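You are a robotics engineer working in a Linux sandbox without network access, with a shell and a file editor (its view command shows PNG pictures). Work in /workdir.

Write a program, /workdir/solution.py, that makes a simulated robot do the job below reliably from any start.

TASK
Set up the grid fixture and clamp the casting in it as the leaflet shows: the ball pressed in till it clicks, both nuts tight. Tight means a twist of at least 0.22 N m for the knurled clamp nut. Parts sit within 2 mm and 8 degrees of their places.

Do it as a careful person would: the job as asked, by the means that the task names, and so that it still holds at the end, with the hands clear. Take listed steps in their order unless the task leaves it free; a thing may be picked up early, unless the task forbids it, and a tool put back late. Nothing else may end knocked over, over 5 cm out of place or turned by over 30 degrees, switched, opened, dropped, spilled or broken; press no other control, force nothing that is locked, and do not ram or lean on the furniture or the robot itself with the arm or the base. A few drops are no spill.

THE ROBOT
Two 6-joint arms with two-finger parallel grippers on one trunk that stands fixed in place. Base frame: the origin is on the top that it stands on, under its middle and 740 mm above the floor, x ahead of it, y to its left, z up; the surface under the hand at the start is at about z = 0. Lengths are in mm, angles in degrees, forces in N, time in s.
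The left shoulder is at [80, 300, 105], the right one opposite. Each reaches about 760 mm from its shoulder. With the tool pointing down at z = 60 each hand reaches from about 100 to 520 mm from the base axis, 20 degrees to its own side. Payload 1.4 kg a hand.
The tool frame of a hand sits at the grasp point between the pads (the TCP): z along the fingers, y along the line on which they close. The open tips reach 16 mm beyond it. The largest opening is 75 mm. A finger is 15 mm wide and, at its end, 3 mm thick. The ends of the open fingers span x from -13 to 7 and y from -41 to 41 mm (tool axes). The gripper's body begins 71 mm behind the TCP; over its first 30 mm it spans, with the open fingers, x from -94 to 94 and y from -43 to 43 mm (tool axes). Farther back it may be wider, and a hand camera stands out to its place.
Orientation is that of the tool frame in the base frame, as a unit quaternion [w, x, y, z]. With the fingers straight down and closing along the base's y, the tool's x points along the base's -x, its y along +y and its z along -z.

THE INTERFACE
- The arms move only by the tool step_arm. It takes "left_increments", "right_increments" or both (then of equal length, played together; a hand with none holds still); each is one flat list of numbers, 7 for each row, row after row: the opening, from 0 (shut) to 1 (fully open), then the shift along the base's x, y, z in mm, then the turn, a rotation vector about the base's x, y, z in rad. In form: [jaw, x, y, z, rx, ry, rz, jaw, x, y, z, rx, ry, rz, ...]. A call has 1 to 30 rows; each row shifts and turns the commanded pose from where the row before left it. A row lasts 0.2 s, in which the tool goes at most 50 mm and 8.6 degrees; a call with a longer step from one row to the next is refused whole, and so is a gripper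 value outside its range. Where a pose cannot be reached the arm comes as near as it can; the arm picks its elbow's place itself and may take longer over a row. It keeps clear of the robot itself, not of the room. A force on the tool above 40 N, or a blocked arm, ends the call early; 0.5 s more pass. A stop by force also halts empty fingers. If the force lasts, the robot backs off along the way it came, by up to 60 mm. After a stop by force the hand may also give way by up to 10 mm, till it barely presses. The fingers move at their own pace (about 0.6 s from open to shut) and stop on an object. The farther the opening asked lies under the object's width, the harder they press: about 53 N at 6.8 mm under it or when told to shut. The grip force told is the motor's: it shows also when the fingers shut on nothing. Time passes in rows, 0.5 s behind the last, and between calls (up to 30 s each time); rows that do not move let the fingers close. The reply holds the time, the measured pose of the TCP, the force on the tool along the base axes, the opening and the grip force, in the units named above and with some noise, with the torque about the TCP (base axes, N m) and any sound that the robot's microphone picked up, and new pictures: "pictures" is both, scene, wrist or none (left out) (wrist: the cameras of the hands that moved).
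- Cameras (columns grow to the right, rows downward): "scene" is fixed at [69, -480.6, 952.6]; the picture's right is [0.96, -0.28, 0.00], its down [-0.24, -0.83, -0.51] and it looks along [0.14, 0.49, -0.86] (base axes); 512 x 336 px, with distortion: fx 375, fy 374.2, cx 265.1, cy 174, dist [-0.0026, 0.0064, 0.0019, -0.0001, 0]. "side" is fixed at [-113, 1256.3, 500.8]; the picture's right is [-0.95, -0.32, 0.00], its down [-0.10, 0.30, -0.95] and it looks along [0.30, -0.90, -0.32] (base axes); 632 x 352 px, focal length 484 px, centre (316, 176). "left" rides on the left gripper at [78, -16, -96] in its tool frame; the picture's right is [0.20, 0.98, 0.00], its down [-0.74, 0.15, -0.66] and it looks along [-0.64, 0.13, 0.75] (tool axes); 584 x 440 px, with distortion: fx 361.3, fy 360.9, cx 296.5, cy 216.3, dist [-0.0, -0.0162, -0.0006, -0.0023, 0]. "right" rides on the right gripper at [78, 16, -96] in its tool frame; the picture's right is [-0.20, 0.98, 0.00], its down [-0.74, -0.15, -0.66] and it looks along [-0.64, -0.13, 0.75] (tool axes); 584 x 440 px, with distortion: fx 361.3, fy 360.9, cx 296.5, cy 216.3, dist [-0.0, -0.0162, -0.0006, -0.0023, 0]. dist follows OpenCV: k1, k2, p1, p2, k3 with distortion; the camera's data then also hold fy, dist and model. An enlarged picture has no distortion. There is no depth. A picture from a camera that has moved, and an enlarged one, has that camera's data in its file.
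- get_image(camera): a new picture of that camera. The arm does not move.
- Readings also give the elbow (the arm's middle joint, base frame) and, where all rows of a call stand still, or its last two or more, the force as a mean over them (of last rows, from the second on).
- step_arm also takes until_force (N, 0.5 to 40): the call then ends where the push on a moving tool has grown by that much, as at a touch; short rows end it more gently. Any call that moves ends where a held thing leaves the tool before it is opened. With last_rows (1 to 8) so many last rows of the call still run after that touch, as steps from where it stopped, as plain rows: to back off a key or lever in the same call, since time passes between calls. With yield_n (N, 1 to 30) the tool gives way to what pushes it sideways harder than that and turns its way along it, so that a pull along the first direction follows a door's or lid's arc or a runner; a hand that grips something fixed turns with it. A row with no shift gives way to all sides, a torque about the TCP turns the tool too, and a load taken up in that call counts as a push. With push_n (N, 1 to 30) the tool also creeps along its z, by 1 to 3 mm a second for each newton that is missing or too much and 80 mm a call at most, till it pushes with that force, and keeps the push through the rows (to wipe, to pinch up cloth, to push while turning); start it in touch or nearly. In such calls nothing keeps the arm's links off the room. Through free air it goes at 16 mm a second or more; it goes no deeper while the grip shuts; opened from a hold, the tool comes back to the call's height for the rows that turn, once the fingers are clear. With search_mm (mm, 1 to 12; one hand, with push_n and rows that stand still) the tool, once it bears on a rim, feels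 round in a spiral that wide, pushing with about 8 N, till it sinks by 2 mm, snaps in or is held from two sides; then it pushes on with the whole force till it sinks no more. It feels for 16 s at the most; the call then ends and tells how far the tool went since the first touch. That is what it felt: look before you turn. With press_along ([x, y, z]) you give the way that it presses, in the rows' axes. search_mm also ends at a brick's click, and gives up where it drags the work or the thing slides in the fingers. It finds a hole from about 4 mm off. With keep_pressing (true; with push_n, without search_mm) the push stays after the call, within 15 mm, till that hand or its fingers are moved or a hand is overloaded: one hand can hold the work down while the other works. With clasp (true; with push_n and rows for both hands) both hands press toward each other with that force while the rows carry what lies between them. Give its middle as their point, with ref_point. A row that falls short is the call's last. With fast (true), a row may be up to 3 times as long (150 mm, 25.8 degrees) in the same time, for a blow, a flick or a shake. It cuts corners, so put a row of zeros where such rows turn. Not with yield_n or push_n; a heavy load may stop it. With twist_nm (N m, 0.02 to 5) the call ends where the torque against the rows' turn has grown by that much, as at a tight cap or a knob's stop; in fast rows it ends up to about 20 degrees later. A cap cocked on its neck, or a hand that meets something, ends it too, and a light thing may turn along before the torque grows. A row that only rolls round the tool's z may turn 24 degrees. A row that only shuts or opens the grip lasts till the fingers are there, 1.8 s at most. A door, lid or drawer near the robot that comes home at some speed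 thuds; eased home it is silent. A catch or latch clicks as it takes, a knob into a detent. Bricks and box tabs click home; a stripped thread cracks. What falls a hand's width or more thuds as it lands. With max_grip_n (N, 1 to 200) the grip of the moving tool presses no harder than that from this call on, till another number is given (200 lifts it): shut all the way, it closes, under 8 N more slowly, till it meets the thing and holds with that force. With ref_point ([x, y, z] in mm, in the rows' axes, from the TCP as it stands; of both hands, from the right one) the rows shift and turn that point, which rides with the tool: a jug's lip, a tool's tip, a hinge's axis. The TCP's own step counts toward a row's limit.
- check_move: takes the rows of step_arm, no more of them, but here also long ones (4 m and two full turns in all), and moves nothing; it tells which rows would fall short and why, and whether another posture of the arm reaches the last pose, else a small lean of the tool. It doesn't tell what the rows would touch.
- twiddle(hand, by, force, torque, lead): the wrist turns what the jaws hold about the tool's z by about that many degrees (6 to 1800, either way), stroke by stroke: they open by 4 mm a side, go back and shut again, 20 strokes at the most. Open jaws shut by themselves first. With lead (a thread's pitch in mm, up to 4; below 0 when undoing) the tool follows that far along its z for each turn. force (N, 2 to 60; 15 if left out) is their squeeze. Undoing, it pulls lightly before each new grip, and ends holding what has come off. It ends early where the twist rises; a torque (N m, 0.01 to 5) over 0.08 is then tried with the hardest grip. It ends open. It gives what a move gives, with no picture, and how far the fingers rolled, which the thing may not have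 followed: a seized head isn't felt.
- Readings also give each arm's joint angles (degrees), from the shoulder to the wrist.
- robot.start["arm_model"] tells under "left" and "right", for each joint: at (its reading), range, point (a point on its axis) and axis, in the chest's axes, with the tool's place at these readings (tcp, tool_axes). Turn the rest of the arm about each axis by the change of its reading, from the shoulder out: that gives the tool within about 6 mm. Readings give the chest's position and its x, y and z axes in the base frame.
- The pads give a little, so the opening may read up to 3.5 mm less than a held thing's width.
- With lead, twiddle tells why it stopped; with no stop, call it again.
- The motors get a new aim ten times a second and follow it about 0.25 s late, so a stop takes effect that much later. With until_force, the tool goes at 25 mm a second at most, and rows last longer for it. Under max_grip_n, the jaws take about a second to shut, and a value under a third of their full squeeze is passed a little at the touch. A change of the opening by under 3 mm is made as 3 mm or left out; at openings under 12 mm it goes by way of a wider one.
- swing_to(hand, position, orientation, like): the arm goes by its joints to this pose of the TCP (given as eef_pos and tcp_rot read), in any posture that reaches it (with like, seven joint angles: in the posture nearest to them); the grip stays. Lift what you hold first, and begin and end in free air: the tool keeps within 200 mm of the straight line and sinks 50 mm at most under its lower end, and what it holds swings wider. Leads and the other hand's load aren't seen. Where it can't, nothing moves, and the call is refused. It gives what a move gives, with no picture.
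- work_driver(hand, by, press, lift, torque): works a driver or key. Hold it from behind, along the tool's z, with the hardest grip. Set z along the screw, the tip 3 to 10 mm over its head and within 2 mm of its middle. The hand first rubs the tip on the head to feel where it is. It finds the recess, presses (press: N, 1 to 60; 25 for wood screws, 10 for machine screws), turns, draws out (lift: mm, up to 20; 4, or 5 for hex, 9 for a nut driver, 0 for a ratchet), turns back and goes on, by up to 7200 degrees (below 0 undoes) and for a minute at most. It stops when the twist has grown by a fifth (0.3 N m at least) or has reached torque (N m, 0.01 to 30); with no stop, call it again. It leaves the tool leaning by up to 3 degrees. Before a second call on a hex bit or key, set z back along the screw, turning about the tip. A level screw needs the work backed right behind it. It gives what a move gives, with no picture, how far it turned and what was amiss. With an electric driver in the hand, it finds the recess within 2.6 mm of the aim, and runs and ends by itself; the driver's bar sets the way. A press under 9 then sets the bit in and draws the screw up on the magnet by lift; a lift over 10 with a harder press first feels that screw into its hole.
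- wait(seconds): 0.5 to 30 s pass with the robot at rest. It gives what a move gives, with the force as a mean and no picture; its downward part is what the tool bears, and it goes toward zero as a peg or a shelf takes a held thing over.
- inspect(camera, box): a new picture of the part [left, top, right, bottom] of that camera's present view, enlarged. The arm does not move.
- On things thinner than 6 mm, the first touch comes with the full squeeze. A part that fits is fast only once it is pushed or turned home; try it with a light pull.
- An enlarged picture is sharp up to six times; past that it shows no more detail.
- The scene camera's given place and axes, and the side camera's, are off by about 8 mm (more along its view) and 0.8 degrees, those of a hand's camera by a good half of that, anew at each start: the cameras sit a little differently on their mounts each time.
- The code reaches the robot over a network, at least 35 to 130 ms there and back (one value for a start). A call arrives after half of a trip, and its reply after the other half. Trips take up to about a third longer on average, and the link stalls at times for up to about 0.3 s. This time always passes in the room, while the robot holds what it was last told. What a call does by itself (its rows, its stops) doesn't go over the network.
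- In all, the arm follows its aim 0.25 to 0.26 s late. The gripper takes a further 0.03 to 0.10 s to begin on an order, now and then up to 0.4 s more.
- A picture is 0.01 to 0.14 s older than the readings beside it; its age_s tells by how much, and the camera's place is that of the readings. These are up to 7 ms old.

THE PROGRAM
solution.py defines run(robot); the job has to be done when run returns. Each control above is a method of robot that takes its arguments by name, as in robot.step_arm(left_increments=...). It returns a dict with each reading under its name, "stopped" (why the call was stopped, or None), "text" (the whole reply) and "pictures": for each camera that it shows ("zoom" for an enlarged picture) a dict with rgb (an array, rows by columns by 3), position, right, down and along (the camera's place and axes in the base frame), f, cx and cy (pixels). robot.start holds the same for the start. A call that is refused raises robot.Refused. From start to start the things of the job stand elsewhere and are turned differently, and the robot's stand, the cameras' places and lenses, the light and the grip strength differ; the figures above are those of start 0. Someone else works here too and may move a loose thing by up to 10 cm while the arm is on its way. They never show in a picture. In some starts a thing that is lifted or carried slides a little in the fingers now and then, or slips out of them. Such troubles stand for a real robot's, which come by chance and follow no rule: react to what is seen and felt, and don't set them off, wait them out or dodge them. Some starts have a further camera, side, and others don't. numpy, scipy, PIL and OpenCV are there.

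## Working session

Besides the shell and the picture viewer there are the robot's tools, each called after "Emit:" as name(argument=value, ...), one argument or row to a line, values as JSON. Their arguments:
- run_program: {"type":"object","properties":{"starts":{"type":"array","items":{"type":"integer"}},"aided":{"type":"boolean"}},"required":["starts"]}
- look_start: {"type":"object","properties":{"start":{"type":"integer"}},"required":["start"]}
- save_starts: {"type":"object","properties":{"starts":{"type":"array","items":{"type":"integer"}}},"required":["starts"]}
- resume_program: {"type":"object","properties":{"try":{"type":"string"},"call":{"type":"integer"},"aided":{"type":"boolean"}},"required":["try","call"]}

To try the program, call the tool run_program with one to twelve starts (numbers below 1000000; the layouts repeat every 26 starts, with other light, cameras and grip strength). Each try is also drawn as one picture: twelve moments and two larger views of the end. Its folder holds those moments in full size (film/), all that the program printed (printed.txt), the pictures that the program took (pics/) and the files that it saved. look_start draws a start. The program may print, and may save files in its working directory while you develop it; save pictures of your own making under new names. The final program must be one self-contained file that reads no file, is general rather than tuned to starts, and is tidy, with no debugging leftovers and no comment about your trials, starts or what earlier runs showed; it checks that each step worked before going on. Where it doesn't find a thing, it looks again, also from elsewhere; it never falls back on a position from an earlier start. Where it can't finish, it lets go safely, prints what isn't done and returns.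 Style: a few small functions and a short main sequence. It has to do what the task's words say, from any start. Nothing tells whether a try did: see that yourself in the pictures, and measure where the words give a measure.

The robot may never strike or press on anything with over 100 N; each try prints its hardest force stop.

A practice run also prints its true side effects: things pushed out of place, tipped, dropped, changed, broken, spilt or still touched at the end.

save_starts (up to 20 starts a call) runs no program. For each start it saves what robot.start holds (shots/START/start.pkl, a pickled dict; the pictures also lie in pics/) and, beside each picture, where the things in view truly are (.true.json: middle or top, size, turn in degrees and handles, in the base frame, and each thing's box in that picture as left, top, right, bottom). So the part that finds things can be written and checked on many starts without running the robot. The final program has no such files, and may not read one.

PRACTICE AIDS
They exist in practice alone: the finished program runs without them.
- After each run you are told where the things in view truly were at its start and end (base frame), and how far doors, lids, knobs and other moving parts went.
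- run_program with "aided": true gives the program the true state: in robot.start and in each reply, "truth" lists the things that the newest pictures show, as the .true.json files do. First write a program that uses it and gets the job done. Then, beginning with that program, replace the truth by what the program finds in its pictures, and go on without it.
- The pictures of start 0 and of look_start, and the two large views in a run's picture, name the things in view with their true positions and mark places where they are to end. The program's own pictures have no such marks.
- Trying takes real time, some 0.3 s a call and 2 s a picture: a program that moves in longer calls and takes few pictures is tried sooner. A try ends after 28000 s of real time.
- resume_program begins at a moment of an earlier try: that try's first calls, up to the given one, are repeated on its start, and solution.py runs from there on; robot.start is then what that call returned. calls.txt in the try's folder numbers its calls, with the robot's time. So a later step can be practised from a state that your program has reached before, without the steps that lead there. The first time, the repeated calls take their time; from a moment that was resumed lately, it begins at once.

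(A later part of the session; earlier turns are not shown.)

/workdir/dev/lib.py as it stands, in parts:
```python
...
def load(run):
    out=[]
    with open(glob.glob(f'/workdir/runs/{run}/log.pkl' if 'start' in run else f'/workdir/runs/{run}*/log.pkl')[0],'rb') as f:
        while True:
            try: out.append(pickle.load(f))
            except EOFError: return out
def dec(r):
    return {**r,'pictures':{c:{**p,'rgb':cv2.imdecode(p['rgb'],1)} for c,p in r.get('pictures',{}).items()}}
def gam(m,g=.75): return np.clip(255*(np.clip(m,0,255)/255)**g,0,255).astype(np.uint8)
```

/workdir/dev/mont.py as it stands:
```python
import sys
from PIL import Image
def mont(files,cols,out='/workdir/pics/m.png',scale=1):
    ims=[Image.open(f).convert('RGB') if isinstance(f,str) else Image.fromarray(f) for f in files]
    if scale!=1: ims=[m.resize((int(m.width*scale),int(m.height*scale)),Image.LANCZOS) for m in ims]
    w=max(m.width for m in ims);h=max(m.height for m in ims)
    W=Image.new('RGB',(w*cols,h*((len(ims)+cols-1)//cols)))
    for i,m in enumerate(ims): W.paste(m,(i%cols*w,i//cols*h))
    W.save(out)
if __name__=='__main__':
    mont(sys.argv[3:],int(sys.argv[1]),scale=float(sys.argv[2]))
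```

```bash
cd /workdir/dev && grep -v "check_move" ../runs/031_start17/notes.txt | cut -c1-200 | head -150
```

```text
[7 0] plate right 0.99 682 [ 348.45 -229.23    7.66    1.87    0.14  -91.46]
[11 0] plate right 1.0 575 [ 4.07 -3.2  -0.22 -0.56 -0.38 -0.29]
[17 0] plate right 0.99 620 [-1.41  1.69 -2.71 -0.3   1.72 -0.19]
[22 0] plate right 1.0 614 [1.49 0.68 1.2  0.59 0.21 0.22]
[29 0] plate right 1.0 599 [-0.59  0.63 -0.82 -0.29  0.01  0.2 ]
[33 0] plate right 1.0 476 [-1.47 -0.84  0.97  0.02  0.25 -0.1 ]
[37 0] plate right 1.0 656 [ 1.04  0.4   0.19  0.16 -0.11  0.1 ]
[47 0] plate left 1.0 668 [  7.25 -30.36  25.08  -5.55   0.1    2.47]
[51 0] plate left 1.0 604 [ 4.78  5.56 -1.53 -0.11  0.31  0.55]
[61 0] plate left 1.0 649 [ 2.68  3.49  0.86  0.01 -0.23  0.14]
[65 0] plate left 1.0 679 [ 0.94  0.85 -1.76  0.18  0.18  0.17]
[69 0] plate left 1.0 608 [-2.46 -1.13  1.17 -0.32 -0.01 -0.18]
[73 0] plate left 1.0 644 [ 0.58 -0.63 -0.23 -0.   -0.01 -0.03]
[77 0] plate left 1.0 678 [-0.49 -0.45  0.99 -0.19  0.21  0.08]
[85 0] sweep 402 [195.87 214.7    0.  ] -1
[89 0] sweep 308 [378.37 280.47   0.  ] -1
[96 0] sweep 272 [558.35 286.22   0.  ] 1
[102 0] sweep 266 [ 38.9  154.05   0.  ] -1
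[106 0] sweep 244 [ 98.64 214.3    0.  ] -1
[110 0] plate right 0.97 326 [ 0.49  0.87 -0.26  0.14  0.16 -0.14]
[110 0] sweep 242 [124.73 -45.6    0.  ] -1
[114 0] sweep 229 [561.63 -19.77   0.  ] -1
[114 0] sweep 211 [  75.75 -290.8     0.  ] None
[114 0] sweep 208 [  98.87 -455.99    0.  ] None
[114 0] sweep 196 [  70.48 -491.38    0.  ] None
[118 0] sweep 188 [ 492.57 -513.77    0.  ] -1
[122 0] sweep 129 [ 131.84 -551.45    0.  ] -1
[126 0] sweep 66 [ 557.52 -473.79    0.  ] -1
[130 0] sweep 46 [ 102.03 -595.7     0.  ] -1
[134 0] sweep 31 [ 287.11 -708.      0.  ] -1
[138 0] sweep 13 [ 481.04 -727.96    0.  ] -1
[138 0] furniture [(array([-294.,  -18.]), np.float64(2.0)), (array([117., 228.]), np.float64(0.0))]
[138 0] stock 
   rest pad 0.76 [ 147.35 -174.38   20.8 ] 1 
   locating pin 0.84 [ 204.42 -132.77   20.99] 1 
   clamp nut 0.88 [ 333.11 -457.14   13.69] 1 
   clamp nut 0.97 [ 488.54 -250.61   13.67] 1 
   rest pad 0.47 [419.06 -37.77  21.01] 1 
   tooling ball 0.83 [469.39  37.97   8.61] -0 
   heel post 0.80 [494.75 -30.26  20.83] 1 
   rest pad 0.76 [396.6  152.63  21.05] 1 
   heel post 0.65 [127.47 -32.44  20.78] 1 
   locating pin 0.66 [533.56  16.42  20.96] 1 
   casting 0.79 [ 432.63 -525.49   16.85] 1 
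   strap clamp 0.87 [ 137.21 -597.17    6.51] 1 
   strap clamp 0.97 [ 417.03 -663.81    6.72] 1
[139 0] leg rest pad 18.0 right from [ 147.35 -174.38   20.8 ] 1 tilt 10 to [ 310.52 -234.82   22.  ] 1 tilt 10 span 22
[145 0] loose rest pad 0.91 0.85 [-0.03 -0.97  1.28  0.    0.01 -0.  ]
[147 245]   at grip 40 [-0.23  0.39  0.72 -0.04 -0.4   0.15] [-1.1 -0.5 -0.7]
[153 0]   held 0.82 183 [-0.13 -0.39  0.25 -0.4   0.6  -0.14]
[154 0]   plate 1.0 963 [-0.95 -1.14  1.03  0.04  0.25 -0.05]
[157 270]   over [ 0.91 -0.5  -0.73 -0.22 -0.24  0.11]
[158 276]   down [ 0.37 -0.11  4.87  0.23 -0.04 -0.11] [ 0.9  0.9 -1.1]
[159 279]   home [-0.03  1.04  0.09  0.13 -0.16  0.26] [ 0.6 -0.1 -0.3]
[162 0]   plate 1.0 971 [-1.12 -0.21  1.04  0.08  0.25 -0.01]
[163 0]   seated rest pad 0.82 201 [ 0.09  0.33 -0.67  0.51  0.26  0.  ] [0.82 0.82 0.79 0.3 ]
[163 0] leg rest pad 19.0 right from [419.06 -37.77  21.01] 1 tilt 10 to [ 340.77 -294.7    22.  ] 1 tilt 10 span 22
[169 0] loose rest pad 0.69 0.89 [ 0.56 -0.45  1.9   0.01 -0.02  0.  ]
[170 300]   at grip 40 [-0.18 -0.75 -2.06 -0.16  0.46 -0.06] [2.7 2.9 0.5]
[172 303]   > step_arm stopped in row 4 (right hand): the held thing left the tool; the commanded pose is now the measured one ['stopped in row 4 (right hand): the held thing left the tool; the comman
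[172 303] TROUBLE the right arm: stopped in row 4 (right hand): the held thing left the tool; the commanded pose is now the measured one
[186 0] sweep 677 [422.95 -54.35   0.  ] -1
[190 0] sweep 574 [333.93  55.28   0.  ] -1
[194 0] sweep 495 [499.54   0.97   0.  ] -1
[194 0] leg rest pad 20.0 right from [441.19 -61.53  21.07] 1 tilt 10 to [ 340.77 -294.7    22.  ] 1 tilt 10 span 22
[199 0] loose rest pad 0.45 0.34 [ 1.75  7.5  -2.52 85.05 24.37  0.  ]
[199 0] leg rest pad 23.0 right from [396.6  152.63  21.05] 1 tilt 30 to [ 340.27 -174.7    22.  ] 1 tilt 30 span 22
[205 0] loose rest pad 0.71 0.85 [ 0.16  0.55  2.73  0.01 -0.   -0.  ]
[206 361]   at grip 40 [-0.46 -0.56  0.2  -0.17  0.16  0.14] [-0.3  1.4 -0.4]
[213 0]   held 0.82 251 [ 0.33 -0.42 -0.68 -0.05 -0.32  0.06]
[214 0]   plate 1.0 786 [ 1.45  0.15  0.6   0.12 -0.1   0.01]
[217 388]   over [ 0.08 -1.05 -0.24 -0.16  0.04 -0.29]
[218 393]   down [-0.91  1.16  4.02 -0.16  0.09  0.47] [-1.  -0.4 -1.8]
[219 397]   home [-0.95  1.12  0.22 -0.25 -0.03  0.14] [-0.6  0.   0. ]
[222 0]   plate 1.0 715 [ 1.12  0.34  0.38  0.17 -0.13 -0.12]
[223 0]   seated rest pad 0.87 204 [ 0.01 -0.21  0.23 -0.07 -0.03 -0.  ] [0.87 0.87 0.24 0.23]
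[223 0] leg rest pad 36.0 right from [444.86 -60.76  11.73] 0 tilt 49 to [ 340.77 -294.7    22.  ] 1 tilt 40 span 22
[229 0] loose rest pad 0.45 0.3 [-2.72  0.65 -0.49  0.39  0.45 12.01]
[229 0] leg rest pad 37.0 right from [443.51 -59.56  11.18] 0 tilt 44 to [ 340.77 -294.7    22.  ] 1 tilt 45 span 22
[234 0] loose rest pad 0.45 0.3 [-2.18 -0.47  0.51 -0.48 -0.16  5.04]
[234 0] TROUBLE the rest pad is no longer where it was
[248 0] sweep 677 [422.95 -54.35   0.  ] -1
[252 0] sweep 558 [ 482.91 -177.26    0.  ] -1
[256 0] sweep 496 [394.29 168.26   0.  ] -1
[260 0] plate right 0.95 631 [-0.02 -0.44 -0.16 -0.01  0.03 -0.21]
[260 0] sweep 428 [ 365.35 -272.59    0.  ] -1
[266 0] plate left 0.96 375 [-0.73 -0.29 -0.13 -0.14  0.14  0.15]
[266 0] sweep 378 [ 145.95 -182.03    0.  ] 1
[270 0] plate left 0.95 550 [ 1.04 -0.08  0.18 -0.09  0.02  0.2 ]
[270 0] sweep 316 [ 234.27 -262.41    0.  ] 1
[277 0] sweep 280 [ 533.93 -405.81    0.  ] -1
[281 0] sweep 217 [ 570.85 -313.74    0.  ] -1
[285 0] sweep 212 [ 74.84 111.5    0.  ] -1
[291 0] sweep 179 [378.32 292.13   0.  ] 1
[295 0] sweep 169 [  43.36 -196.94    0.  ] 1
[299 0] sweep 160 [278.27 305.05   0.  ] 1
[299 0] sweep 159 [  50.9  -325.91    0.  ] None
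[306 0] sweep 158 [ 38.69 204.05   0.  ] -1
[306 0] sweep 155 [  95.92 -493.56    0.  ] None
[310 0] sweep 143 [ 240.22 -591.37    0.  ] -1
[314 0] sweep 62 [ 364.5  -667.64    0.  ] -1
[314 0] sweep 20 [  77.6 -493.8    0. ] None
[314 0] sweep 16 [  31.57 -485.99    0.  ] None
[318 0] sweep 10 [ 505.43 -726.87    0.  ] -1
[322 0] sweep 2 [  12.71 -761.07    0.  ] -1
[322 0] TROUBLE no loose rest pad is to be seen
[330 0] leg rest pad 64.0 right from [444.46 -63.42  10.72] 0 tilt 47 to [ 340.77 -294.7    22.  ] 1 tilt 45 span 22
[335 0] loose rest pad 0.45 0.3 [-2.8   2.26  1.84 -0.67 -0.49  0.36]
[336 585]   at grip 40 [-1.36  0.74  3.3   0.2  -0.06  0.1 ] [-2.4 -0.9 -0.3]
[338 588]   > step_arm stopped in row 4 (right hand): the held thing left the tool; the commanded pose is now the measured one ['stopped in row 4 (right hand): the held thing left the tool; the comman
[338 588] TROUBLE the right arm: stopped in row 4 (right hand): the held thing left the tool; the commanded pose is now the measured one
[352 0] sweep 677 [441.6  -84.27   0.  ] -1
[356 0] plate right 0.97 443 [ 0.13 -0.23 -0.03 -0.16  0.29 -0.1 ]
[356 0] sweep 561 [ 502.44 -216.02    0.  ] -1
[362 0] sweep 505 [418.45 132.12   0.  ] 1
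[366 0] plate left 0.95 522 [-0.43 -0.07 -0.47  0.05  0.1  -0.02]
[366 0] sweep 439 [ 190.04 -120.68    0.  ] 1
[370 0] plate left 0.91 416 [-0.55 -0.36  0.05 -0.03  0.06 -0.04]
[370 0] sweep 368 [ 169.43 -256.59    0.  ] 1
[377 0] sweep 307 [ 548.09 -370.33    0.  ] -1
[381 0] sweep 240 [130.8  134.43   0.  ] -1
[385 0] sweep 200 [305.79 245.16   0.  ] -1
[389 0] sweep 189 [570.92 268.77   0.  ] -1
[397 0] sweep 185 [  62.98 -224.61    0.  ] 1
[404 0] sweep 176 [ 395.54 -553.42    0.  ] -1
[404 0] sweep 98 [  50.9  -325.91    0.  ] None
[408 0] sweep 97 [ 27.6  165.25   0.  ] -1
[408 0] sweep 89 [  92.67 -491.95    0.  ] None
[413 0] sweep 76 [ 133.59 -560.42    0.  ] -1
[417 0] sweep 35 [ 289.73 -643.66    0.  ] -1
[421 0] sweep 17 [ 420.05 -721.87    0.  ] -1
[421 0] sweep 5 [  23.55 -482.02    0.  ] None
[421 0] TROUBLE no loose rest pad is to be seen
[433 0] sweep 677 [441.6  -84.27   0.  ] -1
[437 0] sweep 574 [410.54  61.1    0.  ] -1
[441 0] plate right 0.94 548 [ 0.22  0.52  0.03  0.08 -0.06  0.03]
[441 0] sweep 505 [ 304.19 -221.59    0.  ] -1
[445 0] sweep 413 [246.56  40.54   0.  ] -1
[449 0] sweep 354 [534.16  91.11   0.  ] -1
[453 0] sweep 349 [ 381.59 -320.24    0.  ] -1
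[457 0] sweep 302 [247.75 210.37   0.  ] -1
[463 0] sweep 262 [ 110.02 -115.66    0.  ] 1
[467 0] sweep 243 [502.49 281.28   0.  ] 1
[473 0] sweep 228 [ 510.04 -486.68    0.  ] -1
[477 0] sweep 162 [ 72.01 125.68   0.  ] -1
[483 0] sweep 140 [  60.23 -165.87    0.  ] 1
[483 0] sweep 125 [ 100.67 -271.7     0.  ] None
[487 0] sweep 122 [383.27 305.49   0.  ] 1
[487 0] sweep 120 [ 104.19 -462.05    0.  ] None
[494 0] sweep 118 [ 38.69 204.05   0.  ] -1
```

```bash
cd /workdir/dev && sed -n '/leg casting/,/did not sit/p' ../runs/031_start16/notes.txt | cut -c1-260 | head -30; cat > pv.py <<'E'
"""pv.py RUN n1 n2 ...: shows the pictures of these calls (or the nearest later ones)"""
from lib import *
L=load(sys.argv[1]);ims=[]
for n in map(int,sys.argv[2:]):
    while not L[n][2].get('pictures'): n+=1
    for c,p in dec(L[n][2])['pictures'].items():
        im=gam(p['rgb']).copy();cv2.putText(im,f'{n} {c}',(5,25),0,.8,(255,0,0),2);ims.append(im)
mont(ims,3)
E
python3 pv.py 031_start16 374 375 383 384 392 393; python3 - <<'E'
from lib import *
L=load('031_start16')
for n in range(376,396):
    r=L[n][2]
    if L[n][0]=='step_arm': print(n,r['time_s'],len(L[n][1]['right_increments'])//7,r['right_eef_pos'],r['right_joint angles'],r['right_wrist_force'],r['right_wrist_torque'],r['right_grip_width'])
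E
```

```text
[369 780] leg casting 22.0 right from [ 622.36 -262.33   16.28] 1 tilt 35 to [ 421.31 -117.26   36.  ] 1 tilt 35 span 44
[370 0]   > check_move None ['every row is in reach']
[371 0]   > check_move None ['every row is in reach']
[375 0] loose casting 0.45 0.52 [ 2.65  2.12 -1.66 -0.03  0.05  0.69]
[376 796]   at grip 62 [ 0.44 -1.48  1.43 -0.09 -0.04 -0.01] [-5.   0.7  0. ]
[379 0]   > check_move None ['every row is in reach']
[380 0]   > check_move None ['every row is in reach']
[383 0]   held 0.32 234 [ 2.33 -0.09 -0.59  0.1   1.16  0.77]
[384 0]   plate 0.97 341 [ 1.27  1.58  0.55  0.36 -0.15  0.01]
[387 822]   over [-9.1  -4.43 -8.57 -1.2   2.79  0.17]
[388 828]   down [-9.33 -4.96  3.77 -0.64  2.04 -0.01] [-6.2 -4.9 -1.5]
[389 832]   home [-9.79 -5.22  2.1  -0.34  1.66 -0.01] [-6.6 -6.3  1. ]
[392 0]   plate 0.0 0 [0. 0. 0. 0. 0. 0.]
[393 0]   seated casting 0.0 0 [-0.  0.  0.  0.  0.  0.] [0. 0. 0. 0.]
[394 0]   > check_move None ['right hand would fall short: row 30 (row 30: joint 4 at its end (1 is at the shoulder); short by 8.0 mm and 4.0 degrees; no clear posture reaches the last pose from here; it does with the tool turned by [4.0, -14.0, 2.0] degrees a
[395 0]   > check_move None ['right hand would fall short: row 20, 24, 25, 26, 27, 28, 29, 30 (row 20: joint 4 at its end (1 is at the shoulder); short by 4.0 mm and 2.0 degrees; no clear posture reaches the last pose from here; it does with the tool turned by
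[396 0]   > check_move None ['right hand would fall short: row 24, 25, 26, 27, 28, 29, 30 (row 24: joint 4 at its end (1 is at the shoulder); short by 5.0 mm and 2.0 degrees; no clear posture reaches the last pose from here; it does with the tool turned by [4.
[397 0]   > check_move None ['right hand would fall short: row 26, 27, 28, 29, 30 (row 26: joint 4 at its end (1 is at the shoulder); short by 9.0 mm and 2.0 degrees; no clear posture reaches the last pose from here; it does with the tool turned by [4.0, -14.0
[398 0]   > check_move None ['right hand would fall short: row 20, 28, 29, 30 (row 20: joint 6 at its end (1 is at the shoulder); short by 3.0 mm and 2.0 degrees; no clear posture reaches the last pose from here; it does with the tool turned by [4.0, -14.0, 2.
[399 0]   > check_move None ['right hand would fall short: row 19, 20, 21, 22, 23, 24, 25, 26, 27, 28, 29, 30 (row 19: joint 4 at its end (1 is at the shoulder); short by 15.0 mm and 8.0 degrees; no clear posture reaches the last pose from here; it does with t
[400 0]   > check_move None ['right hand would fall short: row 26, 27, 28, 29, 30 (row 26: joint 4 at its end (1 is at the shoulder); short by 9.0 mm and 1.0 degrees; no clear posture reaches the last pose from here; it does with the tool turned by [4.0, -14.0
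[401 0]   > check_move None ['right hand would fall short: row 19, 20, 21, 22, 23, 24, 25, 26, 27, 28, 29, 30 (row 19: joint 4 at its end (1 is at the shoulder); short by 4.0 mm and 2.0 degrees; no clear posture reaches the last pose from here; it does with th
[402 0]   > check_move None ['right hand would fall short: row 24, 25, 26, 27, 28, 29, 30 (row 24: joint 4 at its end (1 is at the shoulder); short by 9.0 mm and 3.0 degrees; no clear posture reaches the last pose from here; it does with the tool turned by [4.
[403 0]   > check_move None ['right hand would fall short: row 19, 20, 21, 22, 23, 24, 25, 26, 27, 28, 29, 30 (row 19: joint 4 at its end (1 is at the shoulder); short by 11.0 mm and 6.0 degrees; no clear posture reaches the last pose from here; it does with t
[404 0]   > check_move None ['right hand would fall short: row 20, 22, 23, 24, 25, 26, 27, 28, 29, 30 (row 20: joint 4 at its end (1 is at the shoulder); short by 4.0 mm and 2.0 degrees; no clear posture reaches the last pose from here; it does with the tool t
[405 0]   > check_move None ['right hand would fall short: row 19, 20, 21, 22, 23, 24, 25, 26, 27, 28, 29, 30 (row 19: joint 4 at its end (1 is at the shoulder); short by 14.0 mm and 9.0 degrees; no clear posture reaches the last pose from here; it does with t
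[406 0]   > check_move None ['right hand would fall short: row 19, 20, 21, 22, 23, 24, 25, 26, 27, 28, 29, 30 (row 19: joint 4 at its end (1 is at the shoulder); short by 17.0 mm and 9.0 degrees; no clear posture reaches the last pose from here; it does with t
[407 0]   > check_move None ['right hand would fall short: row 29, 30 (row 29: joint 4 at its end (1 is at the shoulder); short by 5.0 mm and 1.0 degrees; no clear posture reaches the last pose from here; it does with the tool turned by [4.0, -14.0, 2.0] degre
[408 0]   > check_move None ['right hand would fall short: row 29, 30 (row 29: joint 4 at its end (1 is at the shoulder); short by 9.0 mm and 1.0 degrees; no clear posture reaches the last pose from here; it does with the tool turned by [4.0, -14.0, 2.0] degre
[409 0]   > check_move None ['right hand would fall short: row 28, 29, 30 (row 28: joint 4 at its end (1 is at the shoulder); short by 10.0 mm and 3.0 degrees; no clear posture reaches the last pose from here; it does with the tool turned by [4.0, -14.0, 2.0] 
376 795.5 18 [607.8, -287.2, 22.9] [-3.1, 52.8, 0.0, 53.5, 49.5, 67.0, -34.5] [-5.0, 0.7, 0.0] [-0.02, -0.07, -0.04] 62.0
377 797.1 4 [607.6, -286.9, 23.1] [-3.1, 52.7, 0.0, 53.6, 49.4, 66.9, -34.5] [-0.3, 0.7, 0.3] [0.01, 0.01, 0.02] 45.8
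378 798.4 4 [593.9, -286.3, 39.8] [-3.0, 55.0, 0.0, 44.4, 61.2, 67.2, -34.5] [-10.7, 1.6, -7.9] [0.05, -0.04, -0.02] 45.8
381 801.8 13 [395.5, -148.7, 82.3] [19.7, 8.7, 0.0, 106.2, 41.1, 74.8, -20.5] [-0.6, -0.7, -4.0] [-0.02, 0.14, 0.07] 45.2
382 806.5 21 [395.6, -149.4, 70.9] [19.9, 9.7, 0.0, 107.5, 39.4, 75.5, -20.0] [-0.7, 0.0, -5.9] [-0.01, 0.05, -0.01] 45.2
385 812.3 23 [400.9, -144.4, 67.2] [20.0, 8.8, 0.0, 110.4, 34.2, 74.6, -20.3] [-2.2, -1.3, -6.5] [0.02, 0.07, 0.06] 45.2
386 817.2 22 [401.8, -144.0, 67.5] [19.9, 8.8, 0.0, 110.4, 33.9, 74.3, -20.2] [-6.2, -3.2, -7.1] [-0.03, 0.13, 0.14] 45.2
387 822.2 22 [402.7, -142.6, 69.0] [19.9, 9.0, 0.0, 109.9, 34.1, 73.9, -20.5] [-7.0, -6.0, -6.4] [-0.03, 0.12, 0.23] 45.2
388 827.8 25 [402.3, -142.8, 63.4] [19.9, 8.6, 0.0, 112.0, 31.7, 73.9, -20.4] [-6.2, -4.9, -1.5] [0.03, 0.16, 0.31] 45.2
389 831.5 16 [401.8, -142.9, 61.6] [19.8, 8.3, 0.0, 112.9, 30.6, 73.8, -20.3] [-6.6, -6.3, 1.0] [0.1, 0.25, 0.34] 45.2
390 833.1 4 [457.1, -121.8, 97.1] [19.9, 8.2, 0.0, 111.1, 17.3, 73.6, -20.4] [-0.1, -0.6, 0.1] [-0.09, 0.01, -0.04] 62.1
391 837.3 18 [505.8, -98.7, 181.4] [19.9, 8.2, 0.0, 101.1, 12.7, 72.1, -19.7] [1.5, 0.2, 0.0] [0.01, 0.03, 0.01] 62.1
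```

View /workdir/pics/m.png

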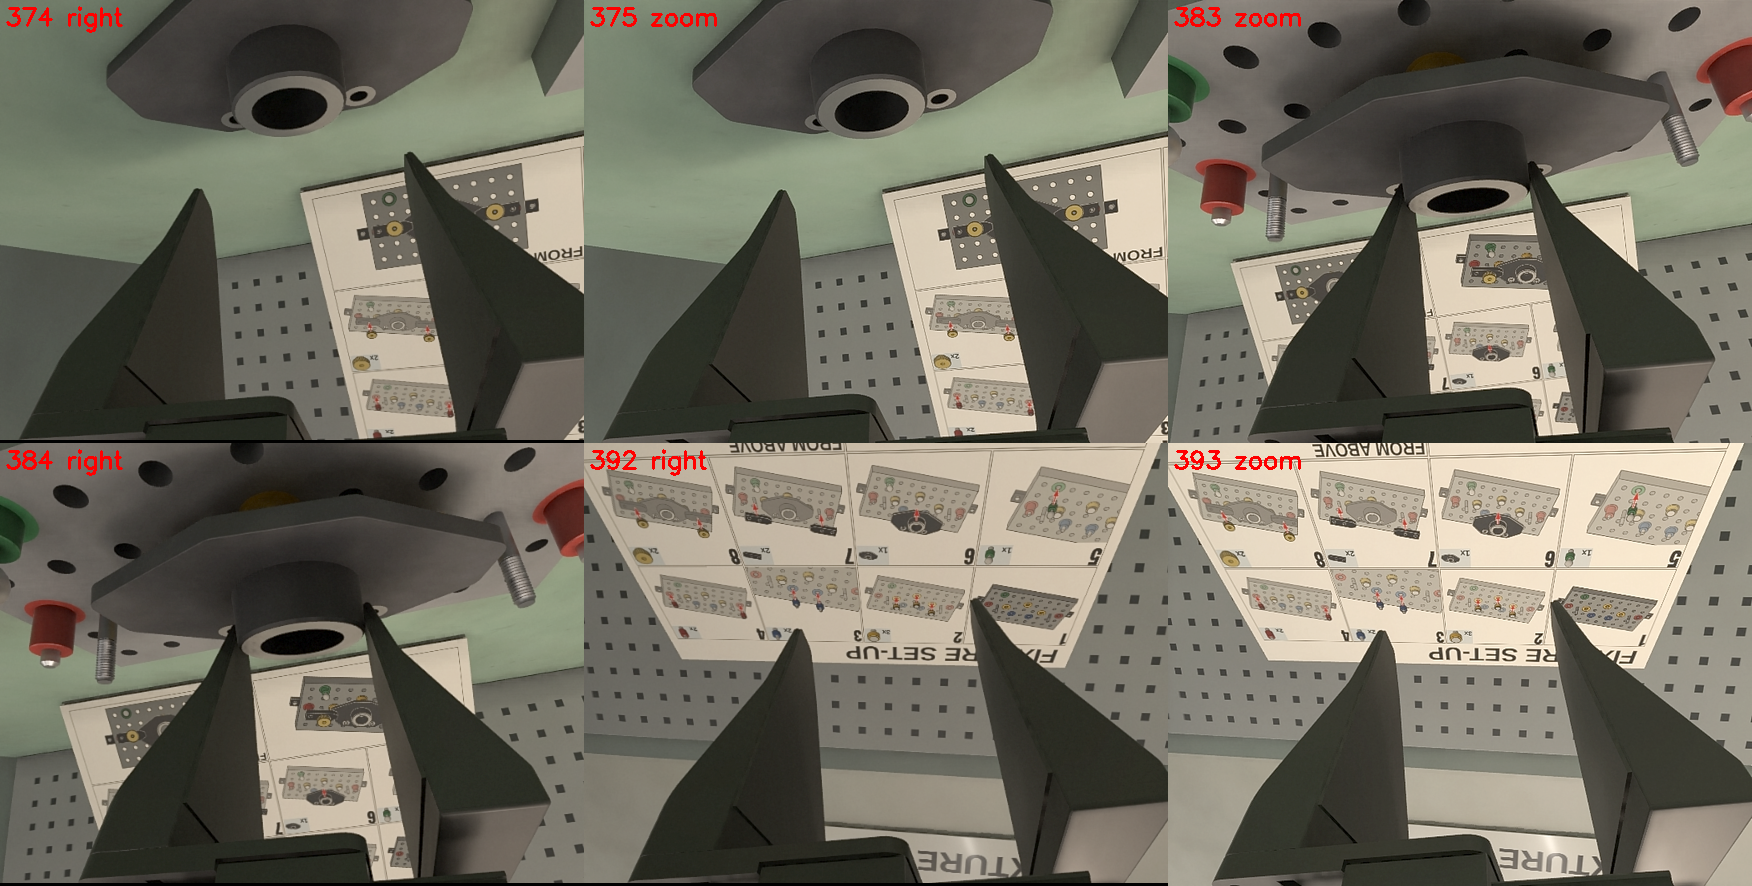

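View /workdir/runs/031_start16/film.png

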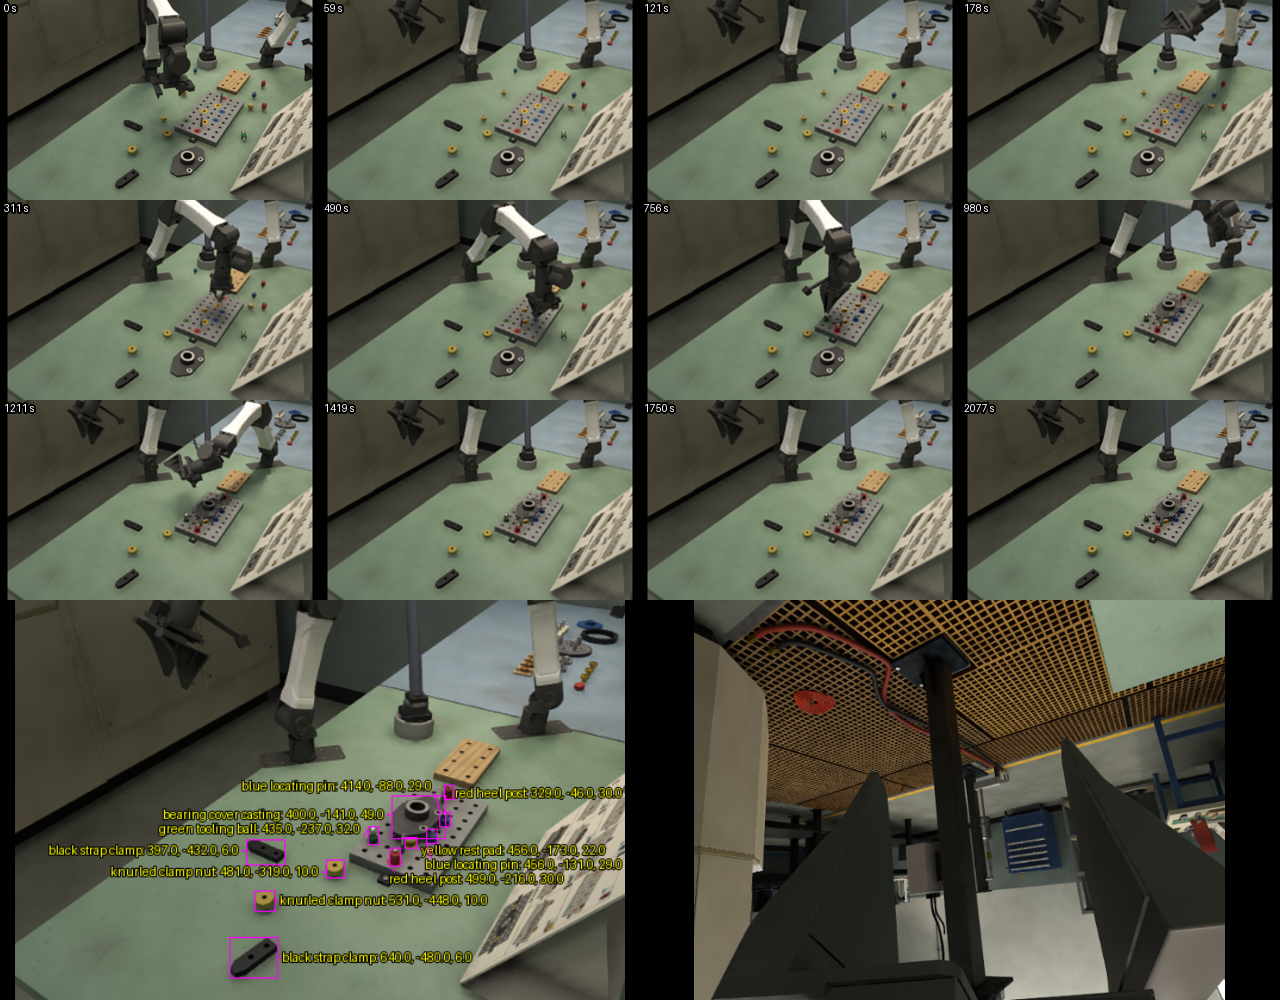

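```bash
cd /workdir/dev && python3 pv.py 031_start17 169 199 229 234 335 345; python3 pv.py 031_start17 169 199 229 234 335 342 346 350 429
```

```text
(no output)
```

View /workdir/pics/m.png

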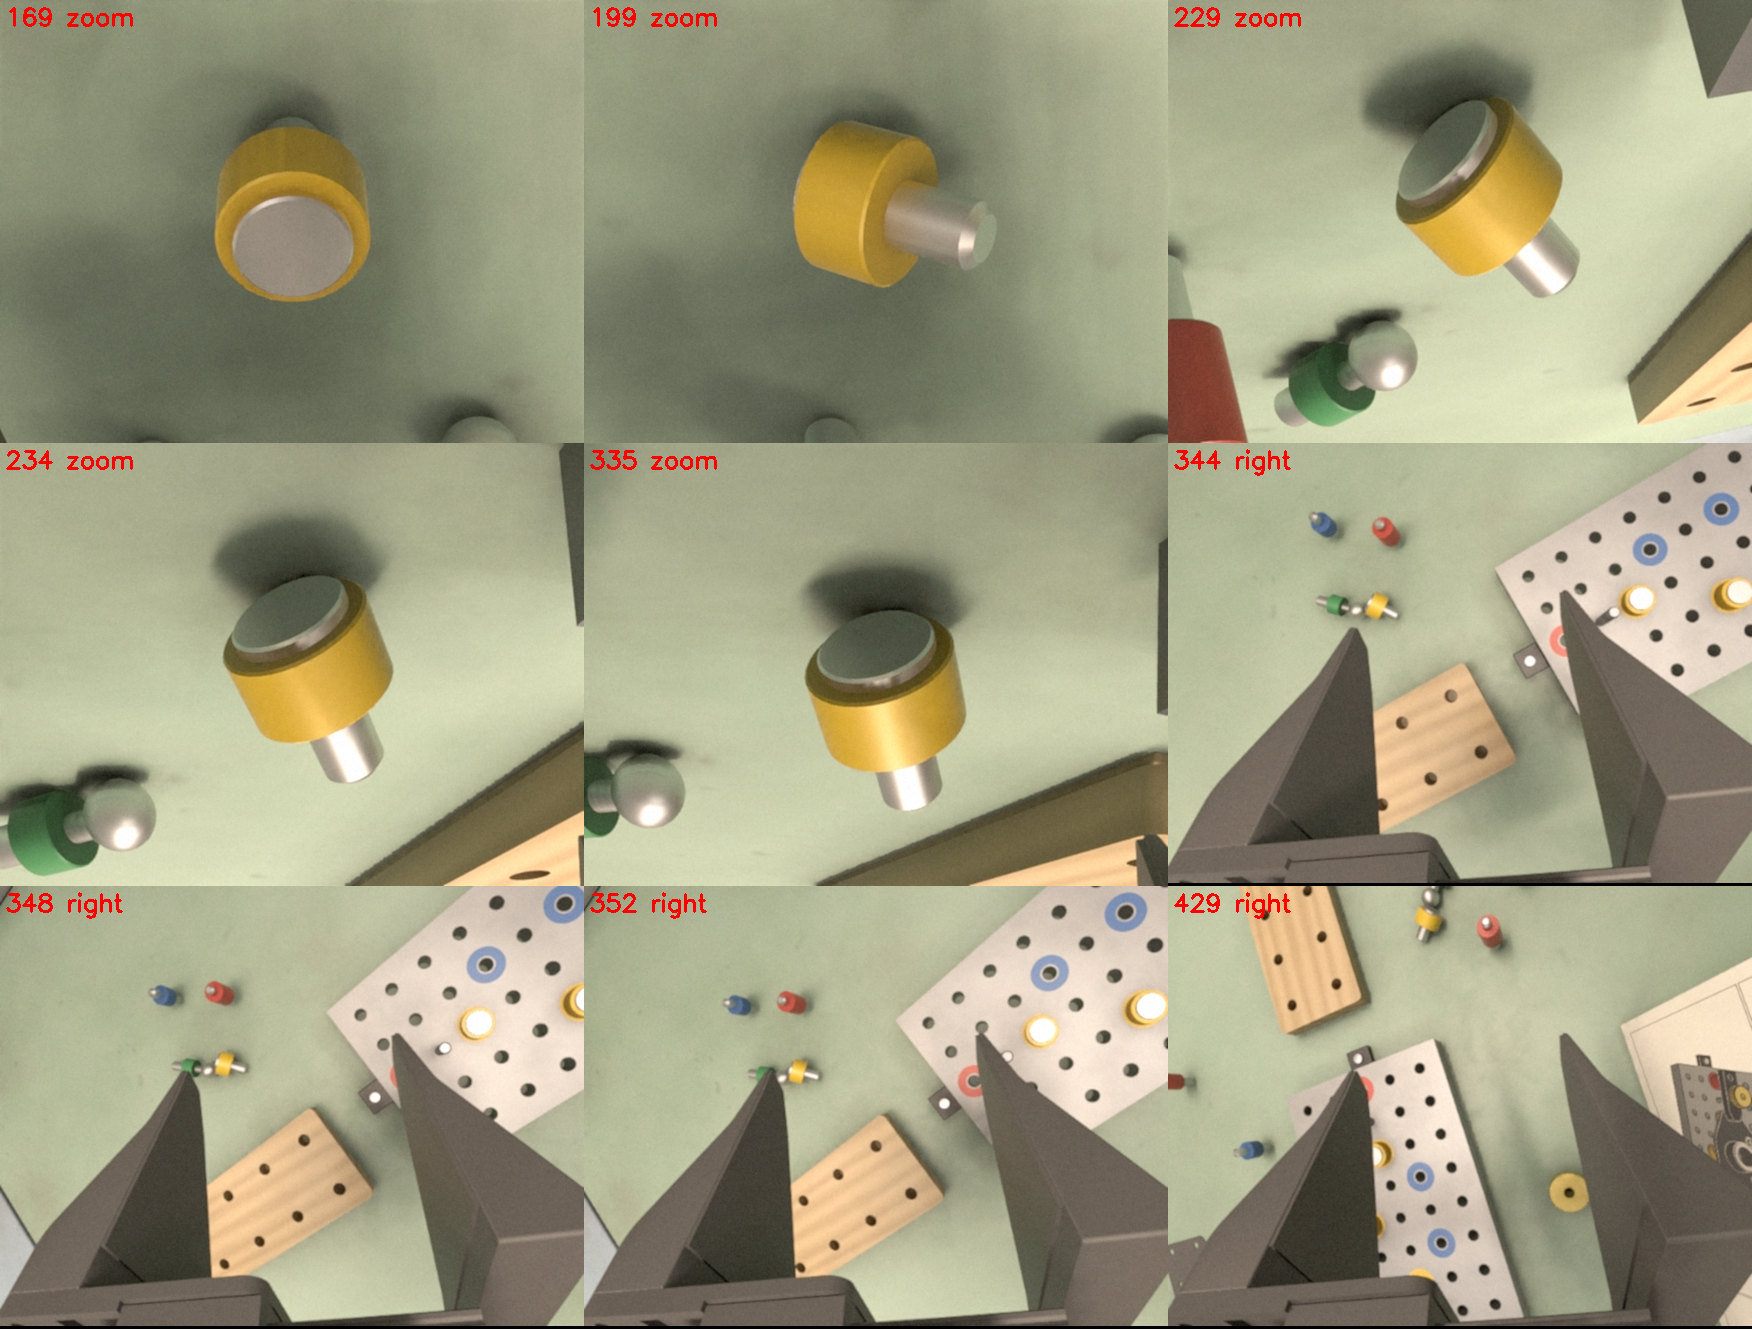

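```bash
cd /workdir/runs && f(){ echo "=== $1"; grep -v check_move 031_start$1/notes.txt | awk -v a=$2 -v b=$3 '{n=substr($1,2)+0} n>=a && n<=b' | cut -c1-175; }; f 36 325 440; f 36 775 830; f 28 615 690
```

```text
=== 36
[325 0]   plate 1.0 423 [-1.1  -0.31  0.98  0.02  0.19 -0.08]
[328 680]   over [-0.41 -0.29 -1.27  0.09  0.01 -0.07]
[329 686]   down [ 1.39  0.29 12.79  0.27 -0.12 -0.33] [ 1.2 -1.2  3.1]
[330 691]   down [ 0.53 -0.06 12.98  0.18 -0.26 -0.05] [ 0.1 -0.9  2.8]
[331 697]   down [ 1.26 -1.72 12.11  0.27  0.04 -0.42] [-1.7 -0.3  2.4]
[332 702]   down [ 1.19 -0.73 12.88  0.2  -0.03  0.01] [ 1.8 -0.7  2.1]
[335 0]   held 0.58 131 [ 0.04 -0.23 -0.02  0.42  0.08  0.53]
[336 0]   plate 1.0 421 [-1.08 -0.18  0.78 -0.05  0.13 -0.02]
[339 725]   over [-0.32  0.28 -1.11  0.    0.06  0.1 ]
[340 730]   down [ 0.85 -1.3  12.86 -0.01 -0.22 -0.21] [ 1.3 -0.8  2.9]
[341 736]   down [ 1.56 -0.48 12.75  0.03 -0.06 -0.32] [ 0.3 -0.4  2.9]
[342 741]   down [ 0.64 -2.07 12.47  0.19  0.07 -0.23] [-2.5 -0.8  2.9]
[343 747]   down [ 0.95 -0.92 13.04  0.28  0.14 -0.05] [-3.   0.4  1.9]
[346 0]   held 0.54 126 [ 0.16 -0.09 -0.22  0.19 -0.05  0.16]
[347 0]   plate 1.0 414 [-0.81 -0.09  0.97 -0.02  0.17 -0.15]
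[349 764]   over [-0.12  0.2  -0.45 -0.1   0.16  0.09]
[350 770]   down [-1.32  0.82 12.75  0.53  0.23 -0.55] [-0.4 -0.3  2.4]
[351 775]   down [-0.05  0.79 12.72  0.36 -0.23 -0.22] [1.  0.5 2.8]
[352 781]   down [-0.27 -0.89 13.02  0.38  0.06 -0.37] [ 0.  -1.7  2.6]
[353 786]   down [-0.22 -0.16 13.19  0.37 -0.13 -0.09] [-3.5  0.8  1.7]
[354 792]   down [-0.39 -0.56 12.43  0.25 -0.11  0.  ] [ 1.7 -0.2  2. ]
[357 0]   held 0.61 141 [-0.02 -0.1  -0.07  0.21 -0.22  0.11]
[358 0]   plate 1.0 421 [-0.76 -0.91  0.66  0.    0.24 -0.18]
[361 814]   over [ 0.41 -0.34 -0.72  0.22  0.13 -0.01]
[362 820]   down [ 0.33 -1.54 12.8   0.51 -0.39 -0.7 ] [-0.6 -0.9  2.9]
[363 825]   down [ 0.52 -1.62 13.25  0.39  0.1  -0.68] [-2.1 -1.1  2.9]
[364 831]   down [ 1.4  -0.31 13.45  0.39  0.11 -0.64] [ 0.7 -0.4  1.7]
[365 836]   down [-0.34 -1.6  12.46  0.09  0.05 -0.26] [-0.9 -1.2  2.4]
[366 842]   down [ 0.85 -1.85 13.3   0.46 -0.29 -0.96] [-0.4 -0.8  4.1]
[367 848]   down [ 1.3  -1.3   9.27 -0.33 -0.58 -0.2 ] [-0.6  0.3  0.1]
[368 852]   home [ 1.53 -1.81  8.    0.65  0.05 -1.09] [-1.9 -0.9  0.8]
[375 0]   held 0.8 177 [ 0.32  0.09 -0.22  0.01  0.34 -0.03]
[378 876] TROUBLE the heel post did not go into its place
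[379 0] leg heel post 27.0 right from [156.69 247.02  21.59] 1 tilt 30 to [ 353.87 -161.6    22.  ] 1 tilt 30 span 18
[383 0] TROUBLE the heel post is no longer where it was
[395 0] sweep 683 [190.82 217.43   0.  ] -1
[398 0] leg heel post 67.0 left from [242.46 270.46   8.87] 0 tilt 15 to [210.61 141.67   9.  ] 0 tilt 15 span 18
[401 918]   > step_arm None ["left hand out of reach, approached as far as the arm can: row 2 (row 2: the arm would meet the robot's body; short by 4.0 mm and 1.0 degrees)"]
[401 918] TROUBLE the left arm: a pose was out of reach
[408 0] leg heel post 75.0 left from [242.46 270.46   8.87] 0 tilt 20 to [210.61 141.67   9.  ] 0 tilt 20 span 18
[412 940]   > step_arm None ["left hand out of reach, approached as far as the arm can: row 4 (row 4: the arm would meet the robot's body; short by 5.0 mm and 2.0 degrees)"]
[412 940] TROUBLE the left arm: a pose was out of reach
[416 0] leg heel post 70.0 left from [242.46 270.46   8.87] 0 tilt 5 to [145.62 143.12   9.  ] 0 tilt 5 span 18
[427 0] loose heel post 0.68 0.76 [ 0.4  -1.63 -1.32  0.1   0.06  0.58]
[429 980]   at grip 33 [-2.2   0.37 -0.25  0.14  0.44 -0.06] [-0.2  0.6  0.8]
[438 0]   held 0.74 204 [-0.16  0.19 -0.84 -0.05  0.66 -0.34]
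=== 36
[777 1819]   over [-0.24  0.31  3.14  0.08 -0.11 -0.15]
[778 1825]   down [ 1.62  1.15  1.47  0.56 -0.52 -0.12] [-2.6 -4.1  1.2]
[779 1828]   home [ 2.44  0.55  2.1   0.61 -0.73 -0.34] [2.9 3.7 3. ]
[782 0]   plate 0.92 146 [ 0.23  0.83  0.65  0.06 -0.12  0.12]
[783 0]   seated clamp nut 0.58 165 [ 0.78  2.43  2.21 -3.02  1.23 -0.  ] [0.35 0.35 0.58 0.12]
[790 0]   plate 0.98 248 [-1.77 -1.18  0.19 -0.18  0.   -0.18]
[791 0]   seated clamp nut 0.88 240 [-0.29  2.49  3.07 -5.28  2.55  0.02] [0.88 0.32 0.35 0.48]
[796 0]   plate 0.98 314 [ 0.55 -0.25  1.19 -0.34  0.05  0.04]
[797 0]   seated clamp nut 0.81 214 [-0.55  2.29  3.05 -5.93  2.97  0.02] [0.81 0.19 0.21 0.16]
[797 0] TROUBLE the clamp nut did not sit in its place
[797 0] leg clamp nut 20.0 left from [362.29  48.08  78.96] 1 tilt 14 to [358.56  48.35  62.  ] 1 tilt 20 span 32
[802 0] loose clamp nut 0.45 0.86 [-0.07  0.43 -1.11 -0.    0.01  0.  ]
[803 1866]   at grip 50 [ 0.15  1.31 -0.59  0.06 -0.13 -0.27] [-1.1  1.1 -0.5]
[809 0]   held 0.86 201 [-0.1   0.31  0.66 -0.68 -6.85  0.44]
[810 0]   plate 0.98 211 [ 0.65 -0.22  0.56 -0.12 -0.09  0.12]
[811 1881]   over [ 0.03 -0.32  0.37 -0.21 -0.34 -0.22]
[812 1886]   down [ 1.22 -1.25  0.98 -0.1  -0.35 -0.11] [ 0.7 -1.1  3. ]
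[813 1890]   home [ 0.4  -1.56  1.61 -0.31 -0.28 -0.27] [-1.2  1.4 -1. ]
[816 0]   plate 1.0 238 [ 1.28  0.52  0.19 -0.06 -0.07  0.14]
[817 0]   seated clamp nut 0.89 244 [-0.37 -0.47  1.06 -0.19  0.05  0.  ] [0.89 0.89 0.89 0.24]
[817 0] stroke left 29 15.0
[821 0]   plate 1.0 128 [ 0.1   0.5  -0.11 -0.12 -0.22 -0.15]
[822 0]   seated clamp nut 0.84 225 [ 0.67 -0.28  1.26 -0.54  0.24  0.  ] [0.84 0.84 0.84 0.2 ]
[830 0]   plate 1.0 160 [-0.5  -0.49  0.28 -0.1  -0.02 -0.11]
=== 28
[618 0] loose clamp nut 0.93 0.9 [-1.49 -0.22  3.17 -0.01 -0.02 -0.  ]
[619 1367]   at grip 50 [ 0.58 -0.32  0.92 -0.07 -0.25 -0.04] [-5.7  1.2 -1.4]
[623 1372]   > step_arm stopped in row 4 (right hand): the held thing left the tool; the commanded pose is now the measured one ['stopped in row 4 (right hand): the held thing
[623 1372] TROUBLE the right arm: stopped in row 4 (right hand): the held thing left the tool; the commanded pose is now the measured one
[629 0] leg clamp nut 18.0 right from [ 501.75 -446.91   13.19] 1 tilt 10 to [349.95 -42.12  62.  ] 1 tilt 10 span 32
[634 0] loose clamp nut 0.52 0.57 [  1.26  -3.11  22.28  96.82 151.73   0.  ]
[635 0] leg clamp nut 108.0 right from [ 503.01 -450.02    7.47] -1 tilt 40 to [200.12 -72.92  16.  ] 0 tilt 50 span 32
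[640 0] TROUBLE the clamp nut is no longer where it was
[652 0] sweep 676 [ 470.32 -461.48    0.  ] -1
[652 0] leg clamp nut 19.0 right from [ 500.81 -450.75   13.25] 1 tilt 10 to [349.95 -42.12  62.  ] 1 tilt 10 span 32
[657 0] loose clamp nut 0.57 0.58 [ 1.04  0.81 -4.47 -0.01 -0.01  0.  ]
[658 1445]   at grip 50 [-0.91 -0.17 -0.66  0.14  0.11 -0.02] [-3.2  1.   1.2]
[663 1450]   > step_arm stopped in row 5 (right hand): the held thing left the tool; the commanded pose is now the measured one ['stopped in row 5 (right hand): the held thing
[663 1450] TROUBLE the right arm: stopped in row 5 (right hand): the held thing left the tool; the commanded pose is now the measured one
[669 0] leg clamp nut 20.0 right from [ 545.02 -367.     13.39] 1 tilt 20 to [349.95 -42.12  62.  ] 1 tilt 20 span 32
[674 0] loose clamp nut 0.75 0.79 [-1.97 -1.39  2.59 -0.04 -0.01  0.  ]
[675 1474]   at grip 50 [-0.06 -0.   -0.48  0.17  0.03 -0.2 ] [-1.7  0.4  0.4]
[682 0]   held 0.87 222 [-0.19 -0.27  0.07 -0.11 -0.93 -0.36]
[683 0]   plate 1.0 228 [ 0.29  0.87  0.06  0.22 -0.28  0.08]
[686 1502]   over [-0.71  0.46  0.55 -0.07 -0.02  0.13]
[687 1508]   down [-0.29  0.87  0.35  0.38 -0.14 -0.29] [-1.4 -1.7  0.5]
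[688 1512]   home [-0.    0.46  0.67  0.29 -0.28 -0.33] [-0.5  0.1 -0.4]
```

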